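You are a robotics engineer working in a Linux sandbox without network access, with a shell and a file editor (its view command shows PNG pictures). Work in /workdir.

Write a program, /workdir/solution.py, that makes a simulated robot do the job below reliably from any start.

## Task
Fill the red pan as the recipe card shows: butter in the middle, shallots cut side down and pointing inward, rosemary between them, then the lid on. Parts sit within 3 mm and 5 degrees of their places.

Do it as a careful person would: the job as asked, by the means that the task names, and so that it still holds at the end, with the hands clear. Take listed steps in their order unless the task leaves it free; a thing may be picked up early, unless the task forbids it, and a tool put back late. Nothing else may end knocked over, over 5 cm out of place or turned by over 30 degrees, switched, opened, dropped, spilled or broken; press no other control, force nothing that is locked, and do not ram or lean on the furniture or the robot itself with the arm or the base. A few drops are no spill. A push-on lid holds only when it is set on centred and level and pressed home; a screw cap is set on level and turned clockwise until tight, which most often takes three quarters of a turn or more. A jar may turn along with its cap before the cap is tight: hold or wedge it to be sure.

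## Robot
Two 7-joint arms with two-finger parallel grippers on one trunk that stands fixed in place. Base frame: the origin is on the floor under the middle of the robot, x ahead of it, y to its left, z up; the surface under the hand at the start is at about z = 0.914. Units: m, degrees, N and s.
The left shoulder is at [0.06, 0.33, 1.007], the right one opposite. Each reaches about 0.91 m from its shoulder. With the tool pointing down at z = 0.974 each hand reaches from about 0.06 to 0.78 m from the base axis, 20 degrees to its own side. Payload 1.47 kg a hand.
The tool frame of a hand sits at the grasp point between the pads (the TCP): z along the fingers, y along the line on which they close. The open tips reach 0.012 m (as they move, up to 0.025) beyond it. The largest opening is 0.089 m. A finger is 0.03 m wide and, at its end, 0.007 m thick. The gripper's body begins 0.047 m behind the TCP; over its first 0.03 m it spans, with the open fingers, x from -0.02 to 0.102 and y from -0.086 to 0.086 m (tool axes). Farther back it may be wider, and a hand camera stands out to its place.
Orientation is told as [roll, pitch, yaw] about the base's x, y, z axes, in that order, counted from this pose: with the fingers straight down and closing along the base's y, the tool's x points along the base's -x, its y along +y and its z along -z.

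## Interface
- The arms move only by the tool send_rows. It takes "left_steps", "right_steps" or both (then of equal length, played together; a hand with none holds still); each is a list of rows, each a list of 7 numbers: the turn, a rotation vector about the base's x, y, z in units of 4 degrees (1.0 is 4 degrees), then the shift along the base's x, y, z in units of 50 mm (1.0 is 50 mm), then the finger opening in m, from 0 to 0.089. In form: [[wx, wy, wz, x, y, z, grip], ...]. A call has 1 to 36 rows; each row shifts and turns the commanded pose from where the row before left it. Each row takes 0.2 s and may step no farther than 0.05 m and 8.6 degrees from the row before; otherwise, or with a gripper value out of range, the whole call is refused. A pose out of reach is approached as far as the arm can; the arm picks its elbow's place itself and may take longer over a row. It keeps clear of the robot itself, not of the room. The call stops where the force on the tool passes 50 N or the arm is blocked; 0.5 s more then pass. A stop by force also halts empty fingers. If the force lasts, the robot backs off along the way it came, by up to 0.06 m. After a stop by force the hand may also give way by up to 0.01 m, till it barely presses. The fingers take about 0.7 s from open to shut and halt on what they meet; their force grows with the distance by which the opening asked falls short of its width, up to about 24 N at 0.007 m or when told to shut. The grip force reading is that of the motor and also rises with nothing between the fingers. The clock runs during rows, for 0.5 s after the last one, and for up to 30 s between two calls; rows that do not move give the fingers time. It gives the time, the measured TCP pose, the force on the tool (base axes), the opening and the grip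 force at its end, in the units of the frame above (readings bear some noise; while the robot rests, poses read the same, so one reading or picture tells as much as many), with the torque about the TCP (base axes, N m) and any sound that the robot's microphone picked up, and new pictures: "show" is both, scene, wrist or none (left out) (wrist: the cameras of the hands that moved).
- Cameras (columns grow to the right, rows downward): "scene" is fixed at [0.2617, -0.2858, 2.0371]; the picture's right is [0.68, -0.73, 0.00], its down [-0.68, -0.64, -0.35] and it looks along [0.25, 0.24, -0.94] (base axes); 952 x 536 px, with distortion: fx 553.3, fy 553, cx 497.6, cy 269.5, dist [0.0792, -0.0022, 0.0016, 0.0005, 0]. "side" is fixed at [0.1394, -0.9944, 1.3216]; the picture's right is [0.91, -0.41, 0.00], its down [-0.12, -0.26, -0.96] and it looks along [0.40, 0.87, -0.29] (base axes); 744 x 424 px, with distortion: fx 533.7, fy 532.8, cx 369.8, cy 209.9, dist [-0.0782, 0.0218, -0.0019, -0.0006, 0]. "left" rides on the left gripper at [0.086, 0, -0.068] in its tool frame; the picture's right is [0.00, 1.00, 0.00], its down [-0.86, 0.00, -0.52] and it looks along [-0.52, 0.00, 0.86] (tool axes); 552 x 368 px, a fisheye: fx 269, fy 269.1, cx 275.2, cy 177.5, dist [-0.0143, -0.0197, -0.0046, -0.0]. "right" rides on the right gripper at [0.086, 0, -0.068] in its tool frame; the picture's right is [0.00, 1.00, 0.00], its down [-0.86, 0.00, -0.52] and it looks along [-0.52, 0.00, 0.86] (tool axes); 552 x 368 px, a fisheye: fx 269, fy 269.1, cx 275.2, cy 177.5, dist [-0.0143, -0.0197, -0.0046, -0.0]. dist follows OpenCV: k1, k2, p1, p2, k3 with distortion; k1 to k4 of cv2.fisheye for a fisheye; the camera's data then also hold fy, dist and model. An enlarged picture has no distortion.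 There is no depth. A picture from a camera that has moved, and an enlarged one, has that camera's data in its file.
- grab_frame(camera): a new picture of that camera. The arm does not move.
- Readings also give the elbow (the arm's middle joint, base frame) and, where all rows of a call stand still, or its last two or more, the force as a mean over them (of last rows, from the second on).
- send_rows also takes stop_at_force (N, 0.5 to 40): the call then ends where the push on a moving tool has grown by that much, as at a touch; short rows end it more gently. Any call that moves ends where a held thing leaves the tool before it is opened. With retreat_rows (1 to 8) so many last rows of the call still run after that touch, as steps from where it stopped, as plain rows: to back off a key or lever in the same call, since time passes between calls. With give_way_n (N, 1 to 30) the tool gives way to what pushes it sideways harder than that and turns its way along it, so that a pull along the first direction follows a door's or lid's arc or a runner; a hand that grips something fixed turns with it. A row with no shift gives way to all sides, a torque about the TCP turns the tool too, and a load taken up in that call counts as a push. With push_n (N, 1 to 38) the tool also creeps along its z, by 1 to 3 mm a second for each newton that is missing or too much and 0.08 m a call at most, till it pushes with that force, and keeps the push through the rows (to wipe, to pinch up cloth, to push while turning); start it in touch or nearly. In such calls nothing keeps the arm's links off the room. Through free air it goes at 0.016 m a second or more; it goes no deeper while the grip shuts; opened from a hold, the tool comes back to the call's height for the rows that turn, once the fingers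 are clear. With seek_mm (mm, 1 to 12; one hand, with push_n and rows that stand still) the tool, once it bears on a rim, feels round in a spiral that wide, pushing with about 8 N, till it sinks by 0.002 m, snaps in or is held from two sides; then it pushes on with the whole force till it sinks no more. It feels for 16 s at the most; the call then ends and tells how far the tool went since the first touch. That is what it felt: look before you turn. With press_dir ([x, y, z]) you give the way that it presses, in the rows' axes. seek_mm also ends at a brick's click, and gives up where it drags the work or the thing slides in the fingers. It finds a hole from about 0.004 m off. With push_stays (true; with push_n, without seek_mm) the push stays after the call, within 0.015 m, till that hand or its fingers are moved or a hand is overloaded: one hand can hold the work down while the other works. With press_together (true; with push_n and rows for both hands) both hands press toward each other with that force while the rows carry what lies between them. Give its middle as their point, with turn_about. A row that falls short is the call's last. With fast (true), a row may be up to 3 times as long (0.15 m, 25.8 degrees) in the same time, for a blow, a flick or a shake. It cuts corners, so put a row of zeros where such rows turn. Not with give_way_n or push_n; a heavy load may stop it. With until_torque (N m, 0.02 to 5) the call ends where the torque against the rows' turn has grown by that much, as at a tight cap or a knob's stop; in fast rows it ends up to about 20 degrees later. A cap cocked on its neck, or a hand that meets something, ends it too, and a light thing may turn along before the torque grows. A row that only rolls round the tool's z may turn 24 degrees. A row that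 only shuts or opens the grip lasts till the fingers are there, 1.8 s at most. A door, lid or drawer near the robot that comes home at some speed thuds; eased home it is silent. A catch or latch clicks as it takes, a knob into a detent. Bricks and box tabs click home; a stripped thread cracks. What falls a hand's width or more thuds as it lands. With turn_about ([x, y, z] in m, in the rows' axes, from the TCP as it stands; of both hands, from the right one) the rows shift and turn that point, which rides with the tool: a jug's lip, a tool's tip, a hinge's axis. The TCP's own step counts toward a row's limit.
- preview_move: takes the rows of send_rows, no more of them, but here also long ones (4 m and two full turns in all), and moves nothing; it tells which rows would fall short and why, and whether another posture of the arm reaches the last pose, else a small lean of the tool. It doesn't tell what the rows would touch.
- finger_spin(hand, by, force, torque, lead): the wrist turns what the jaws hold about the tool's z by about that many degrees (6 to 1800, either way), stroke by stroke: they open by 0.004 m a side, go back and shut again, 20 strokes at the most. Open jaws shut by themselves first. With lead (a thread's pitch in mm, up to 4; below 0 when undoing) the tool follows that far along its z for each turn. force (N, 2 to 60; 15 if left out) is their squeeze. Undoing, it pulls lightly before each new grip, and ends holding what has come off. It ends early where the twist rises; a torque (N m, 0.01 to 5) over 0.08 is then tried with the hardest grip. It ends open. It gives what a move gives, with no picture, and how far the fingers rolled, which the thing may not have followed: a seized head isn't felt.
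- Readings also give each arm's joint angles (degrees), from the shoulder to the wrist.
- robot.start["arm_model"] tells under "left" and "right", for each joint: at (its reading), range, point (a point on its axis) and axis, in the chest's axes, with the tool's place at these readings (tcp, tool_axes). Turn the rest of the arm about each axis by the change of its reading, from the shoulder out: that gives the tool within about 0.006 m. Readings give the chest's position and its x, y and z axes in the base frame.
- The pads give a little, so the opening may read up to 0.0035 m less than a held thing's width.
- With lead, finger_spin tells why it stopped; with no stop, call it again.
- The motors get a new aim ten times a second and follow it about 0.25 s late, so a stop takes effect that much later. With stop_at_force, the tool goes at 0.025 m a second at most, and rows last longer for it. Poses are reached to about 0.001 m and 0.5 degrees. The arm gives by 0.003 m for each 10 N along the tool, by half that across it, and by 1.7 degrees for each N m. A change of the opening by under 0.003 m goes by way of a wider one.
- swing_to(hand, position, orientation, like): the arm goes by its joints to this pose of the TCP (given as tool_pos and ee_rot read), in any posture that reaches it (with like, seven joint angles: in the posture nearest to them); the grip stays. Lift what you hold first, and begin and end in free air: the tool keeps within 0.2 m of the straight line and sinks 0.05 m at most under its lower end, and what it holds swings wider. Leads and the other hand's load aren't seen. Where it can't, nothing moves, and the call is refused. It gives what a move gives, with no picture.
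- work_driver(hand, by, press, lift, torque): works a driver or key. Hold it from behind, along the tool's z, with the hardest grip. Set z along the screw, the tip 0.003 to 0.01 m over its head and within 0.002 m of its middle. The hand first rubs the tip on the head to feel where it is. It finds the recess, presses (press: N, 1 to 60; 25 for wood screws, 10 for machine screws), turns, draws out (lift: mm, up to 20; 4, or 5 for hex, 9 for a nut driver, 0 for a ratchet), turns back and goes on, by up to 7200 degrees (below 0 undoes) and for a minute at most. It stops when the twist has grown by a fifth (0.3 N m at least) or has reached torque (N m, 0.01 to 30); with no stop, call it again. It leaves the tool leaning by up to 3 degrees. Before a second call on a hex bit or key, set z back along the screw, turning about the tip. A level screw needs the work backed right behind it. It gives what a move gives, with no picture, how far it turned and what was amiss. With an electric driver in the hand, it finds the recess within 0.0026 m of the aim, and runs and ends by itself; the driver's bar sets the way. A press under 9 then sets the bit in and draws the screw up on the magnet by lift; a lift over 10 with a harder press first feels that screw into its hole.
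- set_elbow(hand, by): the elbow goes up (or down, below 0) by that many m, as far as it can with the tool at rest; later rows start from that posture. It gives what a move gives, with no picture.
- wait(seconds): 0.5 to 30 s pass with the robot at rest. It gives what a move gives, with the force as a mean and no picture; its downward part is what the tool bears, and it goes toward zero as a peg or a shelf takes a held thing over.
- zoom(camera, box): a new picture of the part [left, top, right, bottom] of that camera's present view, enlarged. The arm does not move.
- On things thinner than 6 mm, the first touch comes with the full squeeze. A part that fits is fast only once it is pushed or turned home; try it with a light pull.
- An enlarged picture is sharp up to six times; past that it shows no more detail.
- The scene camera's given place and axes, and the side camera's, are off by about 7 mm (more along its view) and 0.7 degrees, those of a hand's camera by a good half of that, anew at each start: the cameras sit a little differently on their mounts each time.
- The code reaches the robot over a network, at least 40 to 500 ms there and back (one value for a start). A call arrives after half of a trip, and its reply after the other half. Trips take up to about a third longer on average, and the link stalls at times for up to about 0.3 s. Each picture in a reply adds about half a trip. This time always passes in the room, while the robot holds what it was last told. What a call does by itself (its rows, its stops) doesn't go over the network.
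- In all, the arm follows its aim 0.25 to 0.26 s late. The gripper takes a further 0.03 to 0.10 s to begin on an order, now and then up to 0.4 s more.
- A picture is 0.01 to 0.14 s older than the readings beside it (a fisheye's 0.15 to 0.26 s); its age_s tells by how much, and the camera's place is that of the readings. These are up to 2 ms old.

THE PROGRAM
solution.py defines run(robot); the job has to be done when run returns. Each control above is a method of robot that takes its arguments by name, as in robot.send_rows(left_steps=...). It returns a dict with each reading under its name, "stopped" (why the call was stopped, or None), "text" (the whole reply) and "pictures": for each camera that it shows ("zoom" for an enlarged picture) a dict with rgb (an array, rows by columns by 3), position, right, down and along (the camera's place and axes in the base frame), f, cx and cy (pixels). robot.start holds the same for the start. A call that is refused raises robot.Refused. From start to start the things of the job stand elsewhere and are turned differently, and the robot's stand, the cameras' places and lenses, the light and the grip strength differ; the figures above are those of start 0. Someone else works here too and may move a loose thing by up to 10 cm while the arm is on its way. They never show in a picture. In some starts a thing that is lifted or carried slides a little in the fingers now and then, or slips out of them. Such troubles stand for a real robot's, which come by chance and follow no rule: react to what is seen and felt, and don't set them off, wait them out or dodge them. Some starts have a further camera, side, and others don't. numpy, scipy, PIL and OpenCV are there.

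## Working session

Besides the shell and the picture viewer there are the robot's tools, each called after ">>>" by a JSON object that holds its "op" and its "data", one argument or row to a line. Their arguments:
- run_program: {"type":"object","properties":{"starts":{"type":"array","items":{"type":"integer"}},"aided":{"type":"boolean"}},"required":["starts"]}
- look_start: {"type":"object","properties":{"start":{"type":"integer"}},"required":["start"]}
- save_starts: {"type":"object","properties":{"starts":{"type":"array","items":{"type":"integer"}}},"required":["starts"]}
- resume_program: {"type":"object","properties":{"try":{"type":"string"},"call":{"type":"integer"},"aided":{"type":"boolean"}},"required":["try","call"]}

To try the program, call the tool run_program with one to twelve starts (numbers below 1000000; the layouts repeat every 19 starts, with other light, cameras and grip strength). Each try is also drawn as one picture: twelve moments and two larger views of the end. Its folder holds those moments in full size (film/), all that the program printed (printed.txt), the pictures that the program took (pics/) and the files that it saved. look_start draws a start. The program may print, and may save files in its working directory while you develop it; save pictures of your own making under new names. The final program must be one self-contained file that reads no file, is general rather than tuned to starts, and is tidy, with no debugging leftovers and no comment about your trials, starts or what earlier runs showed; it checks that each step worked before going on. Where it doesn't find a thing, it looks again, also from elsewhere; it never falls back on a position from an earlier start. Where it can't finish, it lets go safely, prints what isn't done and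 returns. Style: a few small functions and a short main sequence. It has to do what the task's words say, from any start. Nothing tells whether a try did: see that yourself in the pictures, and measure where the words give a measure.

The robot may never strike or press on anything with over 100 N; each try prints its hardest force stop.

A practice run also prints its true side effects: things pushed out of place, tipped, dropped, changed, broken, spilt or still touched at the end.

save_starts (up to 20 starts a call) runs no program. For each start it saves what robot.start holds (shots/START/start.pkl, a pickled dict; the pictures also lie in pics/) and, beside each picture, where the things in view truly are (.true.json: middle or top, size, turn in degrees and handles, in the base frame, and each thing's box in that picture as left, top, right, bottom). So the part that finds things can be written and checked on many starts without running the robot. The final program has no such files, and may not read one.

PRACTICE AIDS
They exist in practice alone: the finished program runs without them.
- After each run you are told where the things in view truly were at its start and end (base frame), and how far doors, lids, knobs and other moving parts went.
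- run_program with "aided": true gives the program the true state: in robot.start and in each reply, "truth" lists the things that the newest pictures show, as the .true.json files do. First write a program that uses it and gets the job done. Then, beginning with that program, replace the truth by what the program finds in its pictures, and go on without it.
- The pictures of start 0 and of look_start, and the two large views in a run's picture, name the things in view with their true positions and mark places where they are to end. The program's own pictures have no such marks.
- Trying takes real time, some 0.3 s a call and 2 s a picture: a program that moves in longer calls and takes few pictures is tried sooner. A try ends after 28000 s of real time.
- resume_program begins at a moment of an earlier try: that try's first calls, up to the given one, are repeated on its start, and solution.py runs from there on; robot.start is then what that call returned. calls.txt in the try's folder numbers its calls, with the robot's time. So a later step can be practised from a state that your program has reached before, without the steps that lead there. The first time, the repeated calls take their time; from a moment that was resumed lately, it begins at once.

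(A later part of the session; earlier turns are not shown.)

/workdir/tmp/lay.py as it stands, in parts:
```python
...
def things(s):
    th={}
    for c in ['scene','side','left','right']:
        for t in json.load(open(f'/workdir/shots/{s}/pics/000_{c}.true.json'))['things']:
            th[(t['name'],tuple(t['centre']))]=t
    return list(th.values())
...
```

```bash
cd /workdir; cat dev/p3_see.py
```

```text
# ------------------------------------------------------------------ things

def revolved(xs, radii, sweep=360, height=1.0, base=0.0):
    """Points on a body of revolution about x, from its profile in mm."""
    x = np.union1d(xs, np.arange(xs[0], xs[-1], 3.0))
    ring = np.roll(heading(np.arange(0, sweep + 1, 15)), 1, -1) * [0, 1, height]
    points = np.interp(x, xs, radii)[:, None, None] * ring + x[:, None, None] * [1, 0, 0] + base * UP
    return points.reshape(-1, 3) / 1000


def block(size, rounding):
    """Points on a box with rounded edges, from its size in mm."""
    core = np.array(size) / 2 - rounding
    marks = [np.r_[-half - rounding, np.linspace(-half, half, 7), half + rounding] for half in core]
    points = np.array([p for p in itertools.product(*marks) if (np.abs(p) > core).any()])
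    outward = points - np.clip(points, -core, core)
    return (points - outward + rounding * outward / np.linalg.norm(outward, axis=1)[:, None]) / 1000


SHALLOT = revolved([-26.7, -26, -24, -21, -17, -12, -7, -2, 3, 8, 13, 18, 26.7],
                   [0, 5.7, 9.3, 12.3, 14.5, 16.2, 16.7, 16.4, 15.5, 13.8, 11.4, 8, 1.2], 180, 1.13, -9.5)
BODY = {"butter": block((28, 28, 17), 1.5), "shallot": SHALLOT, "rosemary": revolved([-36, 36], [8, 8])}
LOOKS = {**BODY, "board": block((230, 280, 12), 2),
         "knob": np.roll(revolved([-7, -6, 6, 7], [16, 17, 17, 16]), -1, 1),
         "rosemary": revolved([-26, -19, -10, 15, 28, 33], [1, 6, 6.8, 6.3, 4.7, 1.5])}
AREA = {"butter": 1050e-6, "shallot": 1400e-6, "rosemary": 680e-6, "board": 0.065}
BOARD_TOP, PAN_FLOOR, PAN_RIM, HANDLE_MIDDLE, KNOB_MIDDLE = COUNTER + np.array([12, 5, 50, 35, 45]) / 1000
PART_MIDDLE = COUNTER + 0.016
RIM_RADIUS = 0.1161


# -------------------------------------------------------------- perception

def coloured(view, points, kind):
    """Where a top view shows the colour of this kind of thing."""
    rgb = blur(view.colours(points), 1)
    light = rgb.mean(-1)
    r, g, b = np.moveaxis(rgb, -1, 0) / (light + 0.03)
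    return view.sees(points) & {
        "butter": (2 * g - r - b > 0.21) & (g - r < 0.03) & (r - b > 0.25) & (light > 0.5),
        "shallot": b - g + 0.3 * np.minimum(r - g, 0.3) > 0.15,
        "rosemary": (g - np.maximum(r, b) > 0.07) & (light < 1.6),
        "board": (g - b > 0.15) & (r - g > 0.1) & (r - g < 1.3 * (g - b)),
        "enamel": (abs(r - b) < 0.33) & (light > 1.15),
        "red": (r - g > 0.35) & (abs(g - b) < 0.2 * (r - g)),
    }[kind]


def disc(diameter):
    return cv2.getStructuringElement(cv2.MORPH_ELLIPSE, (int(diameter) | 1,) * 2)


def patches(view, points, kind):
    """The patches in a top view that may be of this kind, as (flat pose, outline)."""
    step = gap(points[0, 0], points[0, 1])
    mask = np.uint8(coloured(view, points, kind))
    if kind == "rosemary":
        mask = cv2.morphologyEx(cv2.morphologyEx(mask, cv2.MORPH_OPEN, disc(0.001 / step)),
                                cv2.MORPH_CLOSE, disc(0.004 / step))
    mask = cv2.morphologyEx(mask, cv2.MORPH_OPEN, disc(0.003 / step))
    inner = cv2.erode(np.uint8(view.sees(points)), disc(5), borderValue=0) > 0
    for contour in cv2.findContours(mask, cv2.RETR_EXTERNAL, cv2.CHAIN_APPROX_NONE)[0]:
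        share = cv2.contourArea(contour) * step ** 2 / AREA[kind]
        if not 0.3 < share < 4:
            continue
        inside = points[cv2.drawContours(0 * mask, [contour], 0, 1, -1) > 0]
        axis = np.linalg.eigh(np.cov(inside.T))[1][:, -1]
        x, y = contour[::max(1, len(contour) // 120), 0].T
        for piece in np.array_split(inside[np.argsort(inside @ axis)], max(1, int(share + 0.35))):
            axis = np.linalg.eigh(np.cov(piece.T))[1][:, -1]
            yield Pose.flat(piece.mean(0), bearing(axis)), points[y, x][inner[y, x]]


def off_silhouette(points, eye, outline):
    """How far (mm) each point of an outline lies outside a convex body seen from the eye."""
    shadow = (eye + (points - eye) * (outline[0, 2] - eye[2]) / (points[:, 2:] - eye[2]))[:, :2] * 1000
    hull = shadow[cv2.convexHull(np.float32(shadow), returnPoints=False)[:, 0]]
    normals = heading(bearing(np.roll(hull, -1, 0) - hull) - 90)[:, :2]
    return (outline[:, :2] * 1000 @ normals.T - (hull * normals).sum(1)).max(1)


def fit_silhouettes(kind, outlines, pose, free, scales=(3, 0.5)):
    """The pose whose silhouettes follow the (eye, outline) pairs, and the share of them that it misses."""
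    def nudged(values):
        step = np.zeros(6)
        step[free] = values
        return pose.nudged(step)

    def misfit(values):
        points = nudged(values).out(LOOKS[kind])
        return np.concatenate([off_silhouette(points, *pair) for pair in outlines] + [0.02 * values]) / rough

    values, rough = np.zeros(len(free)), 2 if kind == "rosemary" else 1
    for scale in scales:
        values = least_squares(misfit, values, loss="cauchy", f_scale=scale, max_nfev=25, xtol=1e-3,
                               jac=lambda v: approx_fprime(v, misfit, 0.02)).x
    return nudged(values), np.mean(1 - np.exp(-misfit(values) ** 2))


def needle_lean(view, pose):
    """Above 0 if a sprig's needles fan out toward the +x of the pose, below 0 if the other way."""
    points = grid(pose, (0.024, 0.007), 0.00025)
    across, along = np.gradient(np.log(blur(view.colours(points).mean(-1), 1) + 0.1))
    return -(along * across * np.sign(pose.into(points)[..., 1])).sum() / (along ** 2 + across ** 2).sum()


def upright(kind, pose):
    """The most upright of the poses in which a part looks the same."""
    if kind == "rosemary":
        x = pose.R[:, 0]
        y = heading(pose.yaw + 90)
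        return Pose(pose.p, np.array([x, y, np.cross(x, y)]).T)
    if kind == "butter" and pose.tilt > 90:
        return Pose(pose.p, pose.R @ turn([180, 0, 0]))
    return pose


def measure_part(kind, views, near, ground):
    """The pose of the part that the close-ups show near a point; ground gives the height under it."""
    points = grid(Pose(at_height(near, PART_MIDDLE)), 0.075, 0.0003)
    outlines, guesses = [], []
    for view in views:
        found = [patch for patch in patches(view, points, kind) if len(patch[1]) > 20]
        if not found:
            raise Trouble(f"no {kind} is in view where it was expected")
        guess, outline = min(found, key=lambda patch: gap(patch[0].p, near))
        guesses.append(guess)
        outlines.append((view.pose.p, outline[gap(outline, guess.p) < 0.04]))
    middle, yaw = np.mean([guess.p for guess in guesses], 0), guesses[0].yaw
    starts = {"butter": itertools.product((0, 45, 90, 135), (0, -45, 45, 90)),
              "shallot": itertools.product((0, 180), (0, -25, 25)), "rosemary": ((0, 0), (180, 0))}[kind]
    fits = [fit_silhouettes(kind, outlines, Pose(middle, turn((yaw + spin) * UP) @ turn([roll, 0, 0])), range(6))
            for spin, roll in starts]
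    if kind == "rosemary":
        fits = [fit for fit in fits if sum(needle_lean(view, upright(kind, fit[0])) for view in views) > 0] or fits
    pose, missed = min(fits, key=lambda fit: fit[1])
    pose = upright(kind, pose)
    lying = Pose.flat(at_height(pose.p, ground(pose.p) - BODY[kind][:, 2].min()), pose.yaw)
    lying, missed_lying = fit_silhouettes(kind, outlines, lying, [0, 1, 5])
    body = lying.out(BODY[kind])
    if missed_lying < missed + 0.12 and np.mean(body[:, 2] < ground(body) - 0.002) < 0.03:
        pose, missed = lying, missed_lying
    if missed > 0.45:
        raise Trouble(f"the pictures of the {kind} do not agree")
    return pose


def sightings(views, middle):
    """The parts that at least two of the views show at the same spot, as (kind, point)."""
    points = grid(Pose(at_height(middle, PART_MIDDLE)), 0.36, 0.001)
    found = []
    for kind in BODY:
        spots = np.array([pose.p for view in views for pose, _ in patches(view, points, kind)]).reshape(-1, 3)
        while len(spots):
            distances = gap(spots[:, None], spots)
            agree = distances[(distances < 0.014).sum(1).argmax()]
            if (agree < 0.014).sum() < 2:
                break
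            found.append((kind, spots[agree < 0.014].mean(0)))
            spots = spots[agree > 0.028]
    return found


def vote(views, points, opinion):
    """The mean of the views' opinions on each point; steep views count more."""
    rays = np.array([view.pose.p - points for view in views])
    weights = np.array([view.sees(points) for view in views]) * rays[..., 2] ** 2 / (rays ** 2).sum(-1)
    return np.float32((weights * [opinion(view) for view in views]).sum(0) / (weights.sum(0) + 0.4))


def colour_vote(views, points, kind):
    return vote(views, points, lambda view: coloured(view, points, kind))


def mean_over(image, region):
    return cv2.filter2D(image, -1, np.float32(region / region.sum()), borderType=cv2.BORDER_CONSTANT)


def ring(inner, outer, step):
    radius = gap(grid(Pose([0, 0, 0]), outer, step), 0)
    return (radius >= inner) & (radius <= outer)


def best_spot(points, score):
    return points.reshape(-1, 3)[score.argmax()], score.max()


def spot_pan(views, middle, half):
    """The rough centre of the pan: pale enamel with red around it."""
    points = grid(Pose(at_height(middle, PAN_RIM - 0.01)), half, 0.003)
    red = np.maximum(colour_vote(views, points, "red"), colour_vote(views, points + 0.01 * UP, "red"))
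    enamel = mean_over(colour_vote(views, points, "enamel") - red, ring(0, 0.105, 0.003))
    return best_spot(points, np.maximum(enamel, 0) ** 2 * mean_over(cv2.dilate(red, disc(5)), ring(0.112, 0.13, 0.003)))


def spot_board(views, middle, half):
    """The rough pose of the board: a wooden rectangle of its size with none around it."""
    points = grid(Pose(at_height(middle, BOARD_TOP)), half, 0.004)
    wood, found = colour_vote(views, points, "board"), []
    for yaw in range(0, 180, 6):
        beyond = (abs(grid(Pose.flat([0, 0, 0], -yaw), 0.24, 0.004))[..., :2] - [0.115, 0.14]).max(-1)
        spot, score = best_spot(points, mean_over(wood, beyond < 0) - 2 * mean_over(wood, abs(beyond - 0.025) < 0.015))
        found.append((Pose.flat(spot - 0.006 * UP, yaw), score))
    return max(found, key=lambda pair: pair[1])


def spot_knob(views, near, step):
    """The lid's knob within 5 cm of a point: a dark patch of its shape with brighter ground on every side."""
    def contrast(view):
        light = np.clip(view.colours(points).mean(-1), 0.4, 1.1)
        beyond = off_silhouette(LOOKS["knob"] + near, view.pose.p, around.reshape(-1, 3)).reshape(sector.shape)
        band = np.sign(beyond) * (abs(beyond) < 3)
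        rises = [mean_over(light, (sector == n) & (band > 0)) - mean_over(light, (sector == n) & (band < 0))
                 for n in range(6)]
        return np.min(rises, 0) + np.mean(rises, 0) - np.maximum(mean_over(light, beyond < 0) - 0.7, 0)

    points, around = grid(Pose(near), 0.08, step), grid(Pose(near), 0.03, step)
    sector = (bearing(around - near) + 180) // 60 % 6
    return best_spot(points, vote(views, points, contrast) * (abs(points - near).max(-1) < 0.052))


def measure_board(views, board):
    points = grid(Pose(at_height(board.p, BOARD_TOP)), 0.3, 0.001)
    outlines = [(view.pose.p, outline) for view in views
                for pose, outline in patches(view, points, "board") if gap(pose.p, board.p) < 0.15]
    if not outlines:
        raise Trouble("the board is not in view")
    return fit_silhouettes("board", outlines, board, [0, 1, 5], (10, 2, 0.5))


def redness(view, points):
    rgb = view.colours(points)
    return (rgb[..., 0] - rgb[..., 1]) / (rgb.mean(-1) + 0.03)


def rim_points(views, centre, reach):
    """Where, going out from the centre, the pan's pale inside turns into its red rim."""
    radii = RIM_RADIUS + np.arange(-reach, reach, 0.0002)
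    points = at_height(centre, PAN_RIM) + heading(np.arange(0, 360, 2.0))[:, None] * radii[:, None]
    found = []
    for view in views:
        rise = np.gradient(blur(redness(view, points), 2), axis=1)
        rows = np.flatnonzero(view.sees(points).all(1) & (rise.max(1) > 0.012))
        found.append(points[rows, rise[rows].argmax(1)])
    return np.concatenate(found)


def measure_pan(views, centre):
    """The pose of the pan's floor, with x along the handle."""
    def misfit(xy):
        return (gap(rim, np.append(xy, 0)) - RIM_RADIUS) * 1000

    for reach, scale in ((0.03, 5), (0.005, 0.4)):
        rim = rim_points(views, centre, reach)
        if len(rim) < 60:
            raise Trouble("the pan's rim is not in view")
        centre = at_height(least_squares(misfit, centre[:2], loss="cauchy", f_scale=scale).x, HANDLE_MIDDLE)
    angles = np.arange(0, 360, 0.5)
    points = centre + heading(angles)[:, None] * np.arange(0.15, 0.25, 0.002)[:, None]
    pose = Pose.flat(centre, angles[blur(colour_vote(views, points, "red"), 6).mean(1).argmax()])
    points = grid(pose.moved(0.2 * pose.R[:, 0]), (0.05, 0.025), 0.0005)
    turns = []
    for view in views:
        red = np.clip(redness(view, points) - 0.2, 0, 0.4) * view.sees(points).all(0)
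        columns = red.sum(0) > 10
        turns.append((red * bearing(pose.into(points))).sum(0)[columns] / red.sum(0)[columns])
    turns = np.concatenate(turns)
    if len(turns) < 100 or np.median(abs(misfit(centre[:2]))) > 0.8:
        raise Trouble("the pan is not clearly in view")
    return Pose.flat(at_height(centre, PAN_FLOOR), pose.yaw + turns.mean()), [np.mean(turns),np.std(turns),len(turns),np.median((misfit(centre[:2]))),np.median(abs(misfit(centre[:2]))),len(rim)]


def balanced(picture):
    """A view of an uncalibrated camera, with its colours set by the grey things at counter height."""
    points = grid(Pose([0.5, 0, COUNTER]), (0.3, 0.5), 0.005)
    view = View(picture)
    colours = blur(view.colours(points), 2)[view.sees(points)]
    grey = colours[(np.ptp(colours, axis=1) < 0.3 * colours.mean(1)) & (colours.mean(1) > 25)]
    return View(picture, white=np.median(grey, 0) if len(grey) > 100 else 90)
```

```bash
cd /workdir; cat tmp/collect.py; cat tmp/ld.py; cat tmp/c1.py; cat tmp/lay.py
```

```text
import itertools

import cv2
import numpy as np
from scipy.optimize import least_squares
from scipy.spatial.transform import Rotation

COUNTER = 0.914
UP = np.array([0.0, 0.0, 1.0])
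FINGERS_DOWN = np.diag([-1.0, 1.0, -1.0])
CAMERA_IN_TOOL = np.array([0.0866, 0.0, -0.068])
WIDE_OPEN = 0.089
MAX_TWIST = 150


class Trouble(Exception):
    """A step did not work out; the caller may look again and retry."""


# ---------------------------------------------------------------- geometry

def turn(vector):
    return Rotation.from_rotvec(vector, degrees=True).as_matrix()


def turn_of(matrix):
    return Rotation.from_matrix(matrix).as_rotvec(degrees=True)


def wrap(angle, period=360):
    return (angle + period / 2) % period - period / 2


def heading(degrees):
    a = np.radians(degrees)
    return np.stack([np.cos(a), np.sin(a), 0 * a], -1)


def bearing(vector):
    return np.degrees(np.arctan2(vector[..., 1], vector[..., 0]))


def gap(a, b):
    return np.linalg.norm((np.asarray(a) - b)[..., :2], axis=-1)


def at_height(point, z):
    return np.array([point[0], point[1], z])


class Pose:
    """A rigid placement: position p and axes R (as columns)."""

    def __init__(self, p, R=np.eye(3)):
        self.p, self.R = np.array(p, float), R

    @classmethod
    def flat(cls, p, yaw):
        return cls(p, turn(yaw * UP))

    def __matmul__(self, other):
        return Pose(self.out(other.p), self.R @ other.R)

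    def inverse(self):
        return Pose(-self.p @ self.R, self.R.T)

    def out(self, points):
        return points @ self.R.T + self.p

    def into(self, points):
        return (points - self.p) @ self.R

    def moved(self, shift):
        return Pose(self.p + shift, self.R)

    def nudged(self, step):
        """Shifted by step[:3] (mm) and turned by step[3:] (degrees)."""
        return Pose(self.p + step[:3] / 1000, turn(step[3:]) @ self.R)

    @property
    def yaw(self):
        return bearing(self.R[:, 0])

    @property
    def tilt(self):
        return np.degrees(np.arccos(np.clip(self.R[2, 2], -1, 1)))


# ----------------------------------------------------------------- cameras

class View:
    """A picture with its camera; mount corrects the camera's given place."""

    def __init__(self, picture, mount=Pose([0, 0, 0])):
        axes = np.array([picture["right"], picture["down"], picture["along"]]).T
        self.picture, self.rgb = picture, np.ascontiguousarray(picture["rgb"])
        self.pose = Pose(picture["position"], turn(turn_of(axes))) @ mount
        self.focal = np.array([picture["f"], picture.get("fy", picture["f"])])
        self.centre = np.array([picture["cx"], picture["cy"]])
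        self.model, self.k = picture.get("model"), picture.get("dist")

    def fisheye_gain(self, angle):
        return np.polyval([*self.k[3::-1], 1], angle ** 2)

    def project(self, points):
        q = self.pose.into(points)
        if self.model == "fisheye":
            r = np.hypot(q[..., :1], q[..., 1:2]) + 1e-12
            angle = np.minimum(np.arctan2(r, q[..., 2:]), 1.3)
            xy = q[..., :2] / r * angle * self.fisheye_gain(angle)
        else:
            xy = q[..., :2] / np.maximum(q[..., 2:], 1e-3)
            if self.model:
                r2 = np.minimum((xy ** 2).sum(-1, keepdims=True), 1.5)
                xy = xy * (1 + self.k[0] * r2 + self.k[1] * r2 ** 2)
        return xy * self.focal + self.centre

    def on_plane(self, pixels, z):
        """Where the rays of a hand camera's pixels meet the height z."""
        xy = (pixels - self.centre) / self.focal
        if self.model == "fisheye":
            angle = r = np.linalg.norm(xy, axis=-1, keepdims=True) + 1e-12
            for _ in range(6):
                angle = r / self.fisheye_gain(angle)
            xy = xy / r * np.tan(angle)
        rays = np.concatenate([xy, np.ones_like(xy[..., :1])], -1) @ self.pose.R.T
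        return self.pose.p + rays * (z - self.pose.p[2]) / rays[..., 2:]

    def sees(self, points):
        pixels = self.project(points)
        inside = ((pixels > 2) & (pixels < np.array(self.rgb.shape[1::-1]) - 3)).all(-1)
        if self.model == "fisheye":
            x, y = np.moveaxis((pixels - self.centre) / self.focal, -1, 0)
            fingers = (y > 0.13) & (abs(x) > 0.28) | (y > 0.55)
            inside &= (np.hypot(x, y) < 0.95) & ~fingers
        return inside

    def colours(self, points):
        """The picture's colours at a two-dimensional array of points."""
        return sample(self.rgb.astype(np.float32), self.project(points))


def sample(image, pixels):
    pixels = pixels.astype(np.float32)
    return cv2.remap(image, pixels[..., 0], pixels[..., 1], cv2.INTER_LINEAR,
                     borderMode=cv2.BORDER_REPLICATE)


def grid(pose, half, step):
    """Points on the xy plane of a pose, as the pixels of a top view."""
    xs, ys = (np.arange(-n, n + 1) * step for n in np.round(np.broadcast_to(half, 2) / step))
    return pose.out(np.stack(np.broadcast_arrays(xs[None], ys[:, None], 0.0), -1))


def blur(image, sigma):
    return cv2.GaussianBlur(image.astype(np.float32), (0, 0), sigma)


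def match_counter(views, reach):
    """Pixel pairs that show the same speckle of the counter in two views."""
    middle = np.mean([view.pose.p for view in views], 0)
    points = grid(Pose(at_height(middle, COUNTER)), 0.36, 0.001)
    maps, pairs, h = [], [], 12
    for view in views:
        grey = view.colours(points).mean(-1)
        usable = view.sees(points) & (gap(points, view.pose.p) < 1.2 * (view.pose.p[2] - COUNTER))
        maps.append((blur(grey, 1) - blur(grey, 5), cv2.erode(np.uint8(usable), np.ones((25, 25)))))
    for i, j in itertools.combinations(range(len(views)), 2):
        (first, usable_i), (second, usable_j) = maps[i], maps[j]
        found = []
        for y, x in np.argwhere((usable_i & usable_j)[40:-40:14, 40:-40:14]) * 14 + 40:
            w = h + reach
            score = cv2.matchTemplate(second[y - w:y + w + 1, x - w:x + w + 1],
                                      first[y - h:y + h + 1, x - h:x + h + 1], cv2.TM_CCOEFF_NORMED)
            _, best, _, (u, v) = cv2.minMaxLoc(score)
            if best < 0.75 or not (0 < u < 2 * reach and 0 < v < 2 * reach):
                continue
            before, after = score[[v, v - 1], [u - 1, u]], score[[v, v + 1], [u + 1, u]]
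            sharpness = 2 * best - before - after
            if sharpness.min() > 0.03:
                shift = np.array([u, v]) - reach + (after - before) / (2 * sharpness)
                found.append([points[y, x], points[y, x] + np.append(shift, 0) / 1000])
        if found:
            found = np.array(found)
            pairs.append((i, views[i].project(found[:, 0]), j, views[j].project(found[:, 1])))
    return pairs


def solve_mount(pictures):
    """The correction of a hand camera's mount that makes its pictures agree."""
    def views_for(step):
        return [View(picture, Pose([0, 0, 0]).nudged(step)) for picture in pictures]

    def mismatch(step):
        views = views_for(step)
        return np.concatenate([(views[i].on_plane(a, COUNTER) - views[j].on_plane(b, COUNTER))[:, :2].ravel()
                               for i, a, j, b in pairs]) * 1000

    step = np.zeros(6)
    for reach, scales in ((26, (5, 1)), (4, (0.3,))):
        pairs = match_counter(views_for(step), reach)
        if len(pairs) < 3:
            raise Trouble("too little of the counter is in view to calibrate a hand camera")
        for scale in scales:
            step = least_squares(mismatch, step, loss="cauchy", f_scale=scale).x
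    if (abs(mismatch(step)) < 0.5).sum() < 120:
        raise Trouble("a hand camera's pictures do not agree")
    return Pose([0, 0, 0]).nudged(step)


# -------------------------------------------------------------------- arms

def tip_length(opening):
    """How far the fingertips reach beyond the TCP at this opening."""
    return np.sqrt(0.055 ** 2 - (opening / 2 - 0.009) ** 2) - 0.0295


class Hand:
    """One arm with its gripper and camera."""

    def __init__(self, robot, name):
        self.robot, self.name = robot, name
        self.side = 1 if name == "left" else -1
        self.shoulder = np.add(robot.start["chest position"], robot.start["arm_model"][name]["point"][1])
        self.mount, self.bias, self.opening = Pose([0, 0, 0]), np.zeros(3), WIDE_OPEN
        self.read(robot.start)

    def read(self, reply):
        self.reply = reply
        axes = Rotation.from_euler("xyz", self.reading("ee_rot"), degrees=True).as_matrix()
        self.pose = Pose(self.reading("tool_pos") + self.bias, axes @ FINGERS_DOWN)

    def reading(self, key):
        return np.array(self.reply[f"{self.name}_{key}"])

    def compose(self, p, twist, lean):
        """The tool at p, twisted from 'camera away from the shoulder', then leaned."""
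        yaw = bearing(p - self.shoulder) + 180 + twist
        return Pose(p, turn(lean) @ turn(yaw * UP) @ FINGERS_DOWN)

    def decompose(self, pose):
        axis = np.cross(-UP, pose.R[:, 2])
        lean = axis / (np.linalg.norm(axis) + 1e-12) * (180 - pose.tilt)
        twist = wrap(bearing(turn(-lean) @ pose.R[:, 0]) - bearing(pose.p - self.shoulder))
        return pose.p, twist, lean

    def spare_reach(self, p, along):
        """How far the elbow is from straight with the TCP at p and the fingers along this way."""
        back = self.shoulder - (p - 0.2467 * along)
        height = (back * along).sum(-1)
        across = np.sqrt((back ** 2).sum(-1) - height ** 2) - 0.076
        return 0.638 - np.hypot(height, across)

    def within_reach(self, pose):
        """The pose, drawn toward the shoulder as far as need be."""
        inward = -heading(bearing(pose.p - self.shoulder))
        while self.spare_reach(pose.p, pose.R[:, 2]) < 0 and gap(pose.p, self.shoulder) > 0.2:
            pose = pose.moved(0.004 * inward)
        return pose

    def rows_through(self, poses, step):
        p, twist, lean = self.decompose(self.pose)
        joint = self.side * self.reading("joint angles")[6]
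        here, last, rows = np.r_[p, joint + wrap(twist - joint), lean], self.pose, []
        for pose in poses:
            there = np.hstack(self.decompose(pose))
            change = there - here
            swing = abs(change[3] + wrap(bearing(there[:3] - self.shoulder) - bearing(here[:3] - self.shoulder)))
            count = max(np.linalg.norm(change[:3]) / step, np.hypot(swing, np.linalg.norm(change[4:])) / 7.5)
            while True:
                path = [self.compose(s[:3], s[3], s[4:]) for s in np.linspace(here, there, int(count) + 2)[1:]]
                steps = np.array([np.r_[turn_of(b.R @ a.R.T) / 4, (b.p - a.p) / 0.05, self.opening]
                                  for a, b in zip([last] + path, path)])
                if np.linalg.norm(steps[:, :3], axis=1).max() < 2.1:
                    break
                count += 1
            here, last, rows = there, pose, rows + steps.tolist()
        return rows

    def send(self, rows, **options):
        for first in range(0, len(rows), 36):
            self.read(self.robot.send_rows(**{f"{self.name}_steps": rows[first:first + 36]}, **options))
            if self.reply["stopped"]:
                return self.reply["stopped"]

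    def still(self, count):
        return [[0.0] * 6 + [float(self.opening)]] * count

    def move(self, *poses, step=0.04, rest=0):
        """Go through the poses, then stand still for so many rows."""
        stopped = self.send(self.rows_through(poses, step) + self.still(rest))
        if stopped:
            raise Trouble(stopped)
        if np.linalg.norm(self.pose.p - poses[-1].p) > 0.01:
            raise Trouble(f"the {self.name} hand fell short of its pose")

    def grip(self, opening, rest=2):
        self.opening = opening
        self.send(self.still(1 + rest))

    def view(self):
        """A whole picture of the hand's camera."""
        return View(self.robot.grab_frame(camera=self.name)["pictures"][self.name], self.mount)

    def close_up(self, point, radius):
        """An enlarged picture of what lies within the radius of a point."""
        picture = self.robot.start["pictures"][self.name]
        start = Hand(self.robot, self.name).pose
        view = View(picture, self.mount)
        there = start.out(self.pose.into(point))
        half = view.focal[0] * radius / np.linalg.norm(there - view.pose.p)
        middle = np.clip(view.project(there), half, np.array(view.rgb.shape[1::-1]) - half)
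        box = [int(round(v)) for v in np.r_[middle - half, middle + half]]
        return View(self.robot.zoom(camera=self.name, box=box)["pictures"]["zoom"], self.mount)

    def viewpoint(self, point, in_tool, twist=0):
        """The most upright pose in reach that has the point at this place in the tool's frame."""
        axis = np.cross(heading(bearing(point - self.shoulder)), UP)
        for lean in range(0, 46, 5):
            axes = self.compose(point, twist, lean * axis).R
            pose = Pose(point - axes @ in_tool, axes)
            if self.spare_reach(pose.p, axes[:, 2]) > 0:
                break
        return self.within_reach(pose)

    def park(self):
        self.move(self.compose(self.shoulder + [0.27, 0.13 * self.side, 0.17], -self.side * 60, 0 * UP))

import pickle
LOG=[]
def keep(tag,h,v,**k): LOG.append(dict(tag=tag,hand=h.name if h else None,pic=v.picture,tool=(h.pose.p,h.pose.R) if h else None,**k))
def run(robot):
    L,R=Hand(robot,'left'),Hand(robot,'right')
    L.park();R.park()
    r=robot.grab_frame(camera='scene');keep('scene',None,View(r['pictures']['scene']))
    th={(t['name'],tuple(t['centre'])):t for t in r['truth']+robot.start['truth']}
    T=list(th.values())
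    get=lambda n:[t for t in T if n in t['name']]
    t=get('enamel')[0];pan=np.array(t['centre'])-.0725*heading(t['yaw']);board=np.array(get('board')[0]['centre']);lid=np.array(get('lid')[0]['centre'])
    try:
      for h,c in ((L,board),(R,pan)):
        pics=[]
        for tw,z,o in zip(-h.side*np.array([135,45,0,-45,-135]),(1.16,1.11,1.16,1.11,1.16),((0,.06),(0,-.06),(-.1,0),(0,.06),(0,-.06))):
            p=h.within_reach(h.compose(at_height(c,z)+[o[0],o[1],0],tw,0*UP));h.move(p,rest=5);v=h.view();keep('cal',h,v);pics.append(v.picture)
            pass
        h.mount=solve_mount(pics);print(h.name,np.round(h.mount.p*1000,2),np.round(turn_of(h.mount.R),2))
        if h is L:
            for t in get('shallot')+get('rosem')+get('butter'):
                c=np.array(t['centre'])
                for y in(-.05,.05):
                    h.move(h.viewpoint(c,np.array([.03,y,.10])),rest=5);v=h.close_up(c,.06);keep('part',h,v,t=t,truth=h.reply['truth'])
                0 and print('part',c,np.round((View(v.picture).pose.p-h.pose.out(CAMERA_IN_TOOL))*1000,1),np.round(180-h.pose.tilt),h.reading('joint angles'))
        else:
            c=at_height(lid,.96)
            for y in(-.05,.05):
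                h.move(h.viewpoint(c,np.array([.03,y,.10])),rest=5);keep('knob',h,h.close_up(c,.045));keep('lid',h,h.view())
                print('lid',np.round(180-h.pose.tilt),h.reading('joint angles'))
        spot,z=(pan,.919) if h is R else (board+heading(get('board')[0]['yaw'])*.09+heading(get('board')[0]['yaw']-90)*.03,.926)
        top=h.within_reach(h.compose(at_height(spot,1.03),0,0*UP))
        if h is R or min(gap(top.p,t['centre']) for t in get('shallot')+get('rosem')+get('butter'))>.06:
            h.opening=.03;h.move(top,Pose(at_height(top.p,z+.035),top.R))
            s=h.send(h.rows_through([Pose(at_height(top.p,z+.018),top.R)],.001),stop_at_force=2);h.grip(.03,4)
            print(h.name,'touch',np.round(h.pose.p,4),'dz',round((h.pose.p[2]-tip_length(.03)-z)*1000,1),h.reading('ft_force'),np.round((View(h.view().picture).pose.p-h.pose.out(CAMERA_IN_TOOL))*1000,1))
            h.move(h.within_reach(top.moved(.05*UP)));h.opening=WIDE_OPEN
        h.park();print(h.reading('joint angles'),h.reading('elbow'));h.read(robot.set_elbow(hand=h.name,by=.2));print(h.reading('joint angles'),h.reading('elbow'),h.reply['stopped'],h.reply['time_s'])
    finally:
        pickle.dump(dict(log=LOG,truth=T),open('log.pkl','wb'))
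import sys,pickle,numpy as np,cv2,os,time
exec(open('/workdir/dev/p1_base.py').read())
sys.path.insert(0,'/workdir/tmp')
from mg import mont
S=[1,2,4,8,9,12,14,16,26,30]
MODE=os.environ.get('MODE','A')
def load(s,run='008'):
    d=pickle.load(open(f'/workdir/runs/{run}_start{s}/log.pkl','rb'))
    if MODE=='A':
        for h in('left','right'):
            es=[e for e in d['log'] if e['hand']==h]
            off=np.mean([np.array(e['pic']['position'])-Pose(*e['tool']).out(CAMERA_IN_TOOL) for e in es if e['tag']=='cal'],0)
            for e in es: e['pic']=dict(e['pic'],position=np.array(e['pic']['position'])-off)
    return d
def mounts(s):
    f=f'/workdir/tmp/mount{MODE}{s}.pkl'
    if not os.path.exists(f):
        d=load(s);m={}
        for h in('left','right'):
            M,w=solve_mount([e['pic'] for e in d['log'] if e['tag']=='cal' and e['hand']==h]);m[h]=(M.p,M.R,w)
        pickle.dump(m,open(f,'wb'))
    return {h:(Pose(*v[:2]),v[2]) for h,v in pickle.load(open(f,'rb')).items()}
exec(open('/workdir/tmp/ld.py').read());exec(open('/workdir/dev/p3_see.py').read())
K=sys.argv[1].split(',')
for s in S:
    m=mounts(s);d=load(s);E=[e for e in d['log'] if e['tag']=='part']
    for a,b in zip(E[::2],E[1::2]):
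        t=a['t'];kind=t['name'].split()[0];c=np.array(t['centre'])
        if kind not in K: continue
        vs=[View(e['pic'],*m['left']) for e in(a,b)];t0=time.time()
        try: p,mi,l,ml=measure_part(kind,vs,c+[.005,-.005,0],lambda p:BOARD_TOP if p[2]>.931 else COUNTER)
        except Trouble as x: print(s,kind,x);continue
        per=90 if kind=='butter' else 360
        f=lambda p:'%5.1f %5.1f %5.1f y%6.1f'%(*((p.p-c)*1000),wrap(p.yaw-t['yaw'],per))
        print('%2d %s t%3d/%5.1f |'%(s,kind[:4],t['tilt'],p.tilt),f(p),'%.2f |'%mi,f(l),'%.2f'%ml,'%.1fs'%(time.time()-t0))
import json,pickle,numpy as np,cv2
def things(s):
    th={}
    for c in ['scene','side','left','right']:
        for t in json.load(open(f'/workdir/shots/{s}/pics/000_{c}.true.json'))['things']:
            th[(t['name'],tuple(t['centre']))]=t
    return list(th.values())
if __name__=='__main__':
  outs=[]
  for s in range(19):
    T=things(s);b=[t for t in T if 'board' in t['name']][0]
    im=np.full((380,380,3),255,np.uint8);S=800
    c=np.array(b['centre'][:2])
    def px(p): p=np.atleast_2d(p)-c; return np.c_[190-p[:,1]*S,190-p[:,0]*S]
    def poly(t,pts,col,th=1):
        a=np.radians(t['yaw']);R=np.array([[np.cos(a),-np.sin(a)],[np.sin(a),np.cos(a)]])
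        cv2.polylines(im,[np.int32(px(np.array(pts)@R.T+t['centre'][:2])*16)],True,col,th,cv2.LINE_AA,4)
    def box(a,b,x=0,y=0): return [[x+a,y+b],[x-a,y+b],[x-a,y-b],[x+a,y-b]]
    poly(b,box(.115,.14),(0,120,200),2)
    for t in T:
        n=t['name']
        if 'shallot' in n:
            h=[(-.027,0),(-.025,.008),(-.018,.0145),(-.008,.017),(.003,.0155),(.015,.009),(.027,0)]
            poly(t,h+[(x,-y) for x,y in h[::-1]],(150,0,150),2)
            for sg in(1,-1): poly(t,box(.015,.0035,-.007,sg*.0265),(120,120,120))
        elif 'rosem' in n:
            poly(t,box(.036,.008),(0,150,0),2)
            for sg in(1,-1): poly(t,box(.015,.0035,0,sg*.0175),(120,120,120))
        elif 'butter' in n: poly(t,box(.014,.014),(0,200,200),2)
        elif 'enamel' in n: poly(t,[(-.0725+.12*np.cos(a),.12*np.sin(a)) for a in np.linspace(0,6.28,50)],(0,0,200));continue
        else: continue
        if t['tilt']: cv2.putText(im,str(t['tilt']),tuple(np.int32(px(t['centre'][:2])[0]+[-8,4])),0,.4,(0,0,0),1)
    for sh,col in(((.06,.33),(255,0,0)),((.06,-.33),(0,0,255))): cv2.circle(im,tuple(np.int32(px(np.array(sh))[0])),int(.69*S),col)
    cv2.putText(im,str(s),(5,20),0,.7,(0,0,0),2);cv2.rectangle(im,(0,0),(379,379),(0,0,0))
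    outs.append(im)
  outs.append(outs[0]*0)
  cv2.imwrite('tmp/lay.png',np.vstack([np.hstack(outs[i:i+5]) for i in range(0,20,5)]))
```

View /workdir/tmp/lay.png

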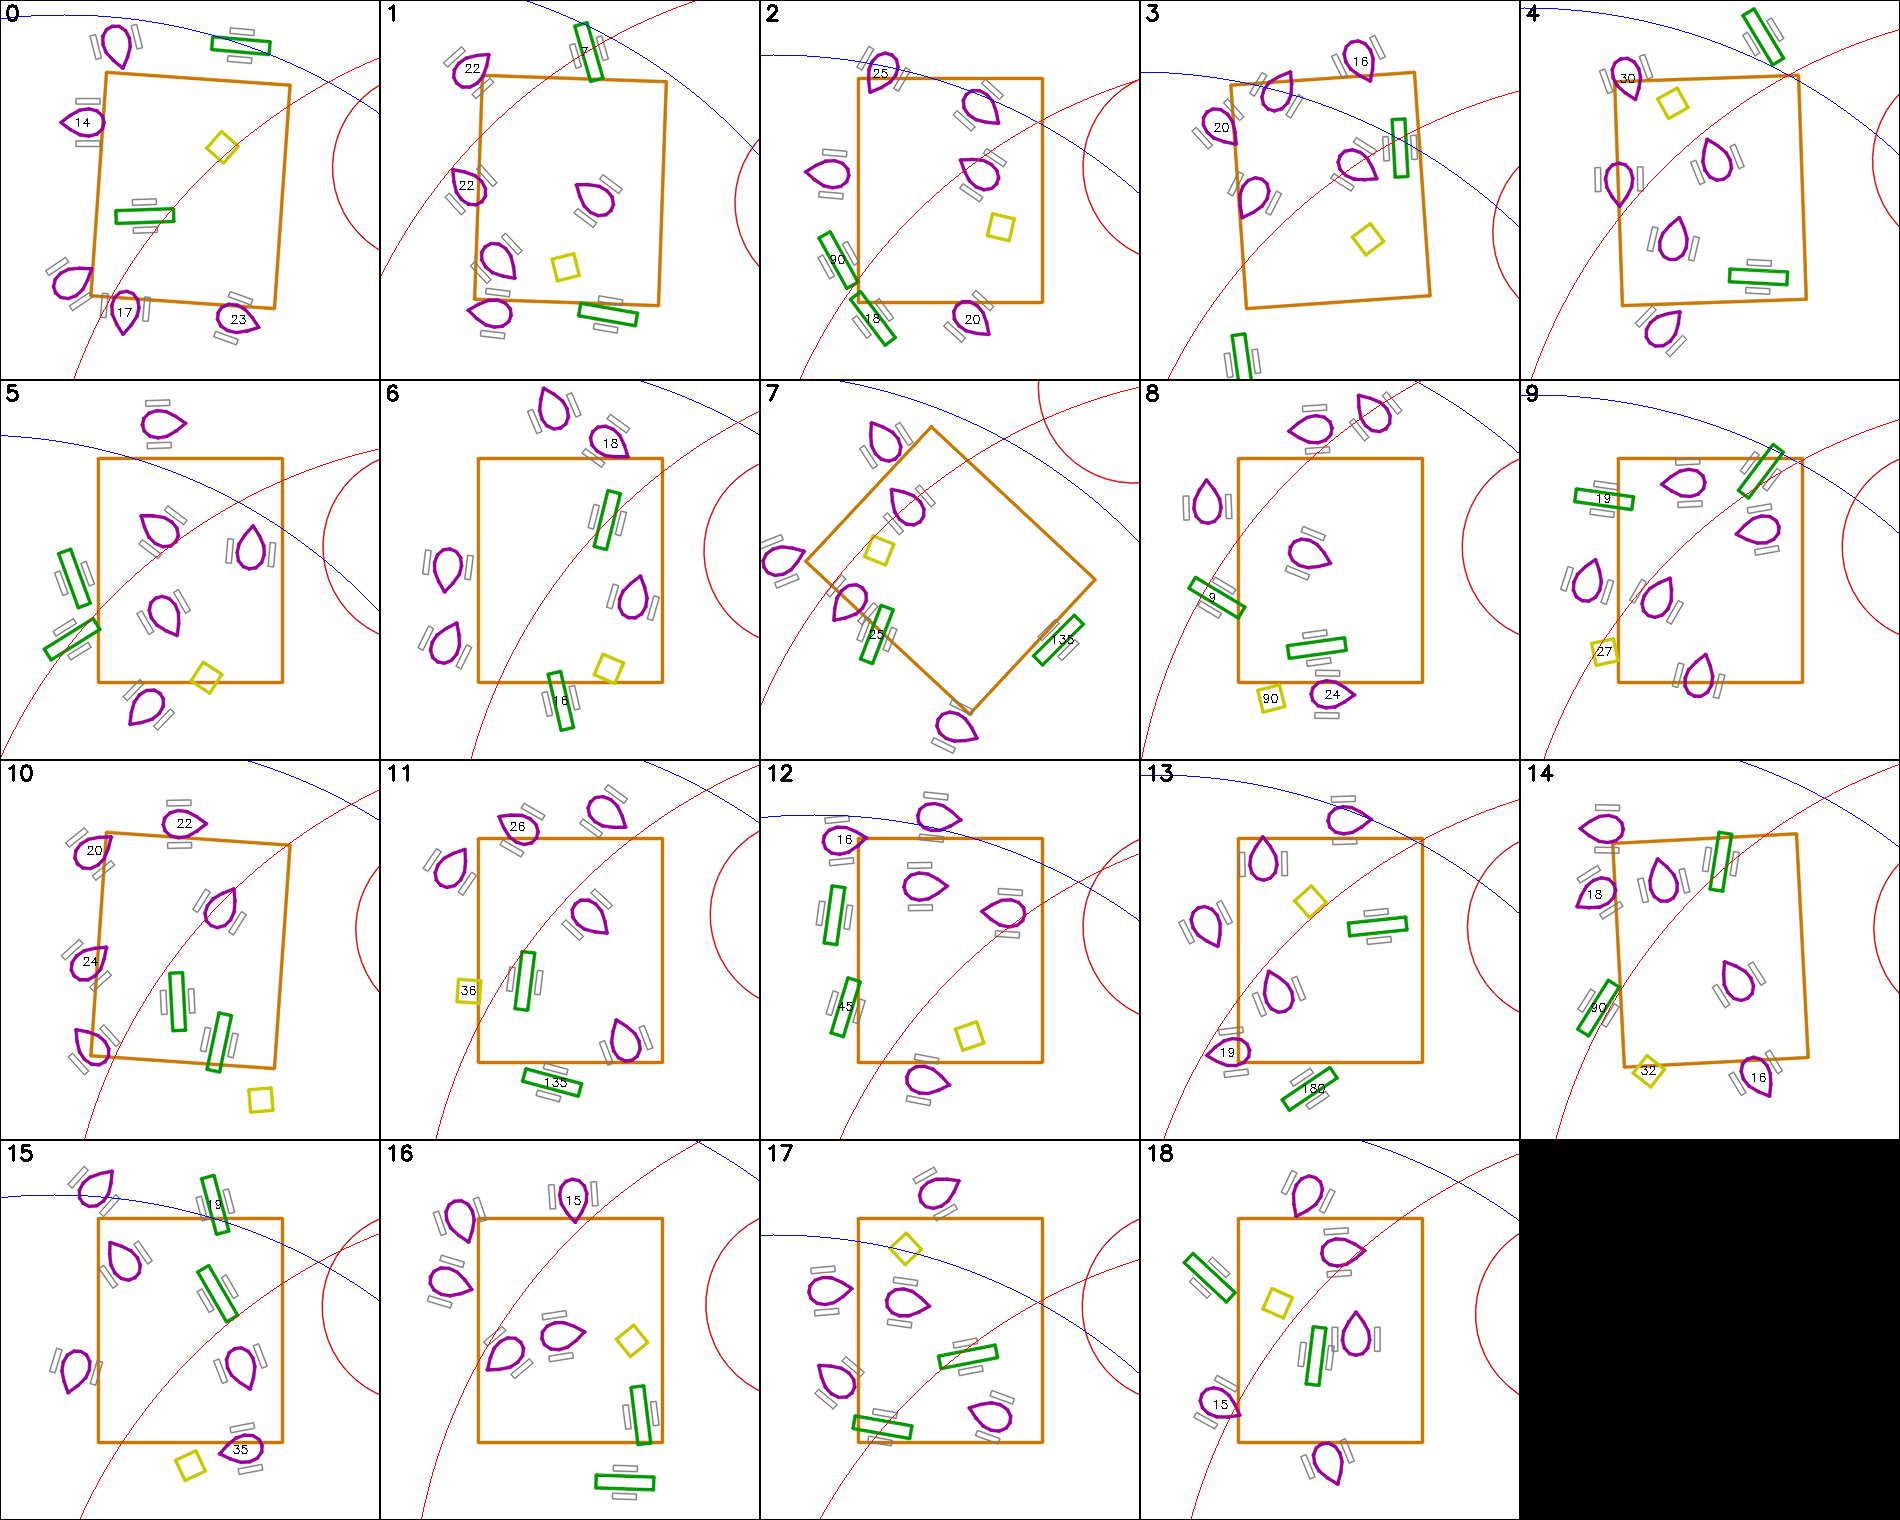

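View /workdir/start0/pics/000_scene.png

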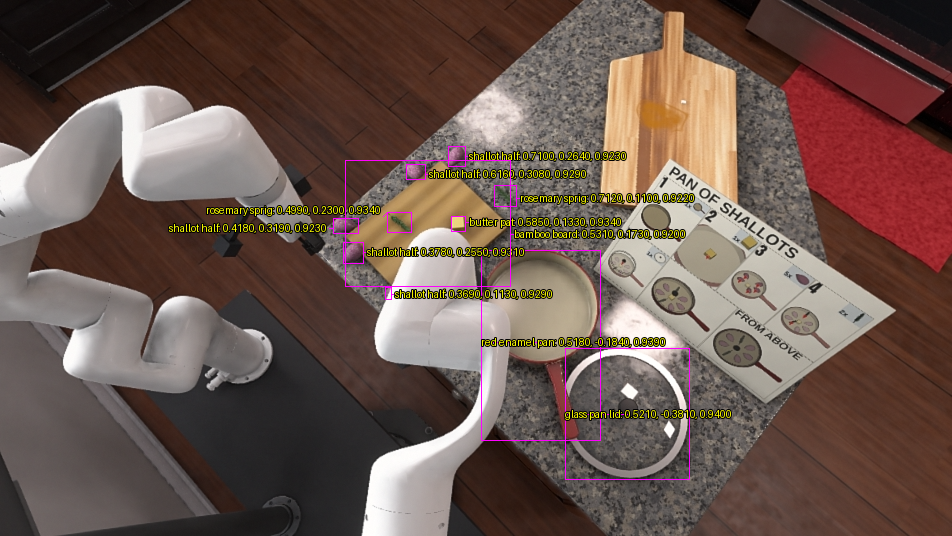

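```bash
cd /workdir; ls start0 start0/pics runs/008_start1; python3 -c "
import sys;sys.path.insert(0,'tmp')
from lay import things
for t in things(0): print(t)
"; cat tmp/explib.py | head -120
```

```text
runs/008_start1:
calls.txt
film
film.png
log.pkl
pics
printed.txt
solution.py

start0:
pics

start0/pics:
000_left.json
000_left.png
000_right.json
000_right.png
000_scene.json
000_scene.png
000_side.json
000_side.png
{'name': 'red enamel pan', 'centre': [0.518, -0.184, 0.939], 'size': [0.385, 0.24, 0.05], 'yaw': -125.0, 'tilt': 0, 'foot_top_z': [0.914, 0.964], 'box': [99, 111, 326, 269]}
{'name': 'butter pat', 'centre': [0.585, 0.133, 0.934], 'size': [0.028, 0.028, 0.017], 'yaw': 139.0, 'tilt': 0, 'foot_top_z': [0.926, 0.943], 'box': [386, 205, 409, 227]}
{'name': 'shallot half', 'centre': [0.616, 0.308, 0.929], 'size': [0.054, 0.034, 0.019], 'yaw': 90.0, 'tilt': 14, 'foot_top_z': [0.914, 0.945], 'box': [449, 213, 467, 230]}
{'name': 'shallot half', 'centre': [0.418, 0.319, 0.923], 'size': [0.054, 0.034, 0.019], 'yaw': -56.0, 'tilt': 0, 'foot_top_z': [0.914, 0.933], 'box': [484, 119, 504, 143]}
{'name': 'shallot half', 'centre': [0.378, 0.255, 0.931], 'size': [0.054, 0.034, 0.019], 'yaw': 175.0, 'tilt': 17, 'foot_top_z': [0.914, 0.947], 'box': [467, 92, 488, 128]}
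{'name': 'shallot half', 'centre': [0.369, 0.113, 0.929], 'size': [0.054, 0.034, 0.019], 'yaw': -110.0, 'tilt': 23, 'foot_top_z': [0.911, 0.947], 'box': [395, 81, 429, 110]}
{'name': 'shallot half', 'centre': [0.71, 0.264, 0.923], 'size': [0.054, 0.034, 0.019], 'yaw': -166.0, 'tilt': 0, 'foot_top_z': [0.914, 0.933], 'box': [421, 243, 436, 262]}
{'name': 'rosemary sprig', 'centre': [0.499, 0.23, 0.934], 'size': [0.072, 0.016, 0.016], 'yaw': -88.0, 'tilt': 0, 'foot_top_z': [0.926, 0.942], 'box': [439, 170, 469, 179]}
{'name': 'rosemary sprig', 'centre': [0.712, 0.11, 0.922], 'size': [0.072, 0.016, 0.016], 'yaw': 85.0, 'tilt': 0, 'foot_top_z': [0.914, 0.93]}
{'name': 'glass pan lid', 'centre': [0.521, -0.381, 0.94], 'size': [0.242, 0.242, 0.052], 'yaw': -62.0, 'tilt': 0, 'foot_top_z': [0.914, 0.966], 'box': [62, 108, 170, 236]}
{'name': 'bamboo board', 'centre': [0.531, 0.173, 0.92], 'size': [0.23, 0.28, 0.012], 'yaw': -94.0, 'tilt': 0, 'foot_top_z': [0.914, 0.926], 'box': [344, 95, 490, 252]}
import numpy as np, cv2, pickle
from scipy.spatial.transform import Rotation as Rot
R0=np.diag([-1.,1,-1])
LOG=[]
def rot(yaw,pitch=0,roll=0):
    return Rot.from_euler('ZYX',[yaw,pitch,roll],degrees=True).as_matrix()@R0
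class H:
    def __init__(s,robot,n):
        s.r=robot;s.n=n;s.upd(robot.start);s.grip=0.089;s.yaw=0
    def upd(s,r):
        s.last=r
        s.p=np.array(r[s.n+'_tool_pos']);s.R=Rot.from_euler('xyz',r[s.n+'_ee_rot'],degrees=True).as_matrix()@R0
    def info(s,tag=''):
        r=s.last;n=s.n
        print(tag,r['time_s'],r[n+'_tool_pos'],r[n+'_ee_rot'],'F',r[n+'_ft_force'],'w',r[n+'_width'],r[n+'_grip_force'],r[n+'_joint angles'],r['stopped'])
    def rows(s,p,yaw,pitch=0,step=0.04,roll=0):
        p=np.array(p,float)
        n=int(max(1,np.ceil(np.linalg.norm(p-s.p)/step),np.ceil(abs(yaw-s.yaw)/7.5)))
        T0=Rot.from_matrix(rot(s.yaw).T@s.R).as_rotvec();T1=Rot.from_matrix(rot(yaw).T@rot(yaw,pitch,roll)).as_rotvec()
        n=int(max(n,np.ceil(np.hypot(np.degrees(np.linalg.norm(T1-T0)),yaw-s.yaw)/7.5)))
        rows=[];Rp=s.R
        for i in range(1,n+1):
            t=i/n;R=rot(s.yaw+(yaw-s.yaw)*t)@Rot.from_rotvec(T0+(T1-T0)*t).as_matrix()
            w=Rot.from_matrix(R@Rp.T).as_rotvec(degrees=True)/4;Rp=R
            rows.append([*map(float,w),*map(float,(p-s.p)/n/0.05),s.grip])
        return rows
    def go(s,p,yaw=None,pitch=0,step=0.04,roll=0,**kw):
        yaw=s.yaw if yaw is None else yaw
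        rows=s.rows(p,yaw,pitch,step,roll)
        for i in range(0,len(rows),36):
            s.upd(s.r.send_rows(**{s.n+'_steps':rows[i:i+36]},**kw))
        s.yaw=yaw;s.info(f'go {np.round(p,4)} {yaw:.1f}')
    def g(s,w,n=1):
        s.grip=w;s.upd(s.r.send_rows(**{s.n+'_steps':[[0,0,0,0,0,0,w]]*n}));s.info(f'grip {w}')
    def pic(s,tag,box=None,cam=None):
        cam=cam or s.n
        r=s.r.zoom(camera=cam,box=box) if box else s.r.grab_frame(camera=cam)
        p=r['pictures']['zoom' if box else cam]
        LOG.append(dict(tag=tag,pic=p,p=s.p,R=s.R,hand=s.n,truth=r.get('truth'),w=s.last[s.n+'_width']))
        cv2.imwrite(f'x{len(LOG)-1:02d}_{tag}.png',p['rgb'][:,:,::-1])
        return r
def dump(): pickle.dump(LOG,open('log.pkl','wb'))
```

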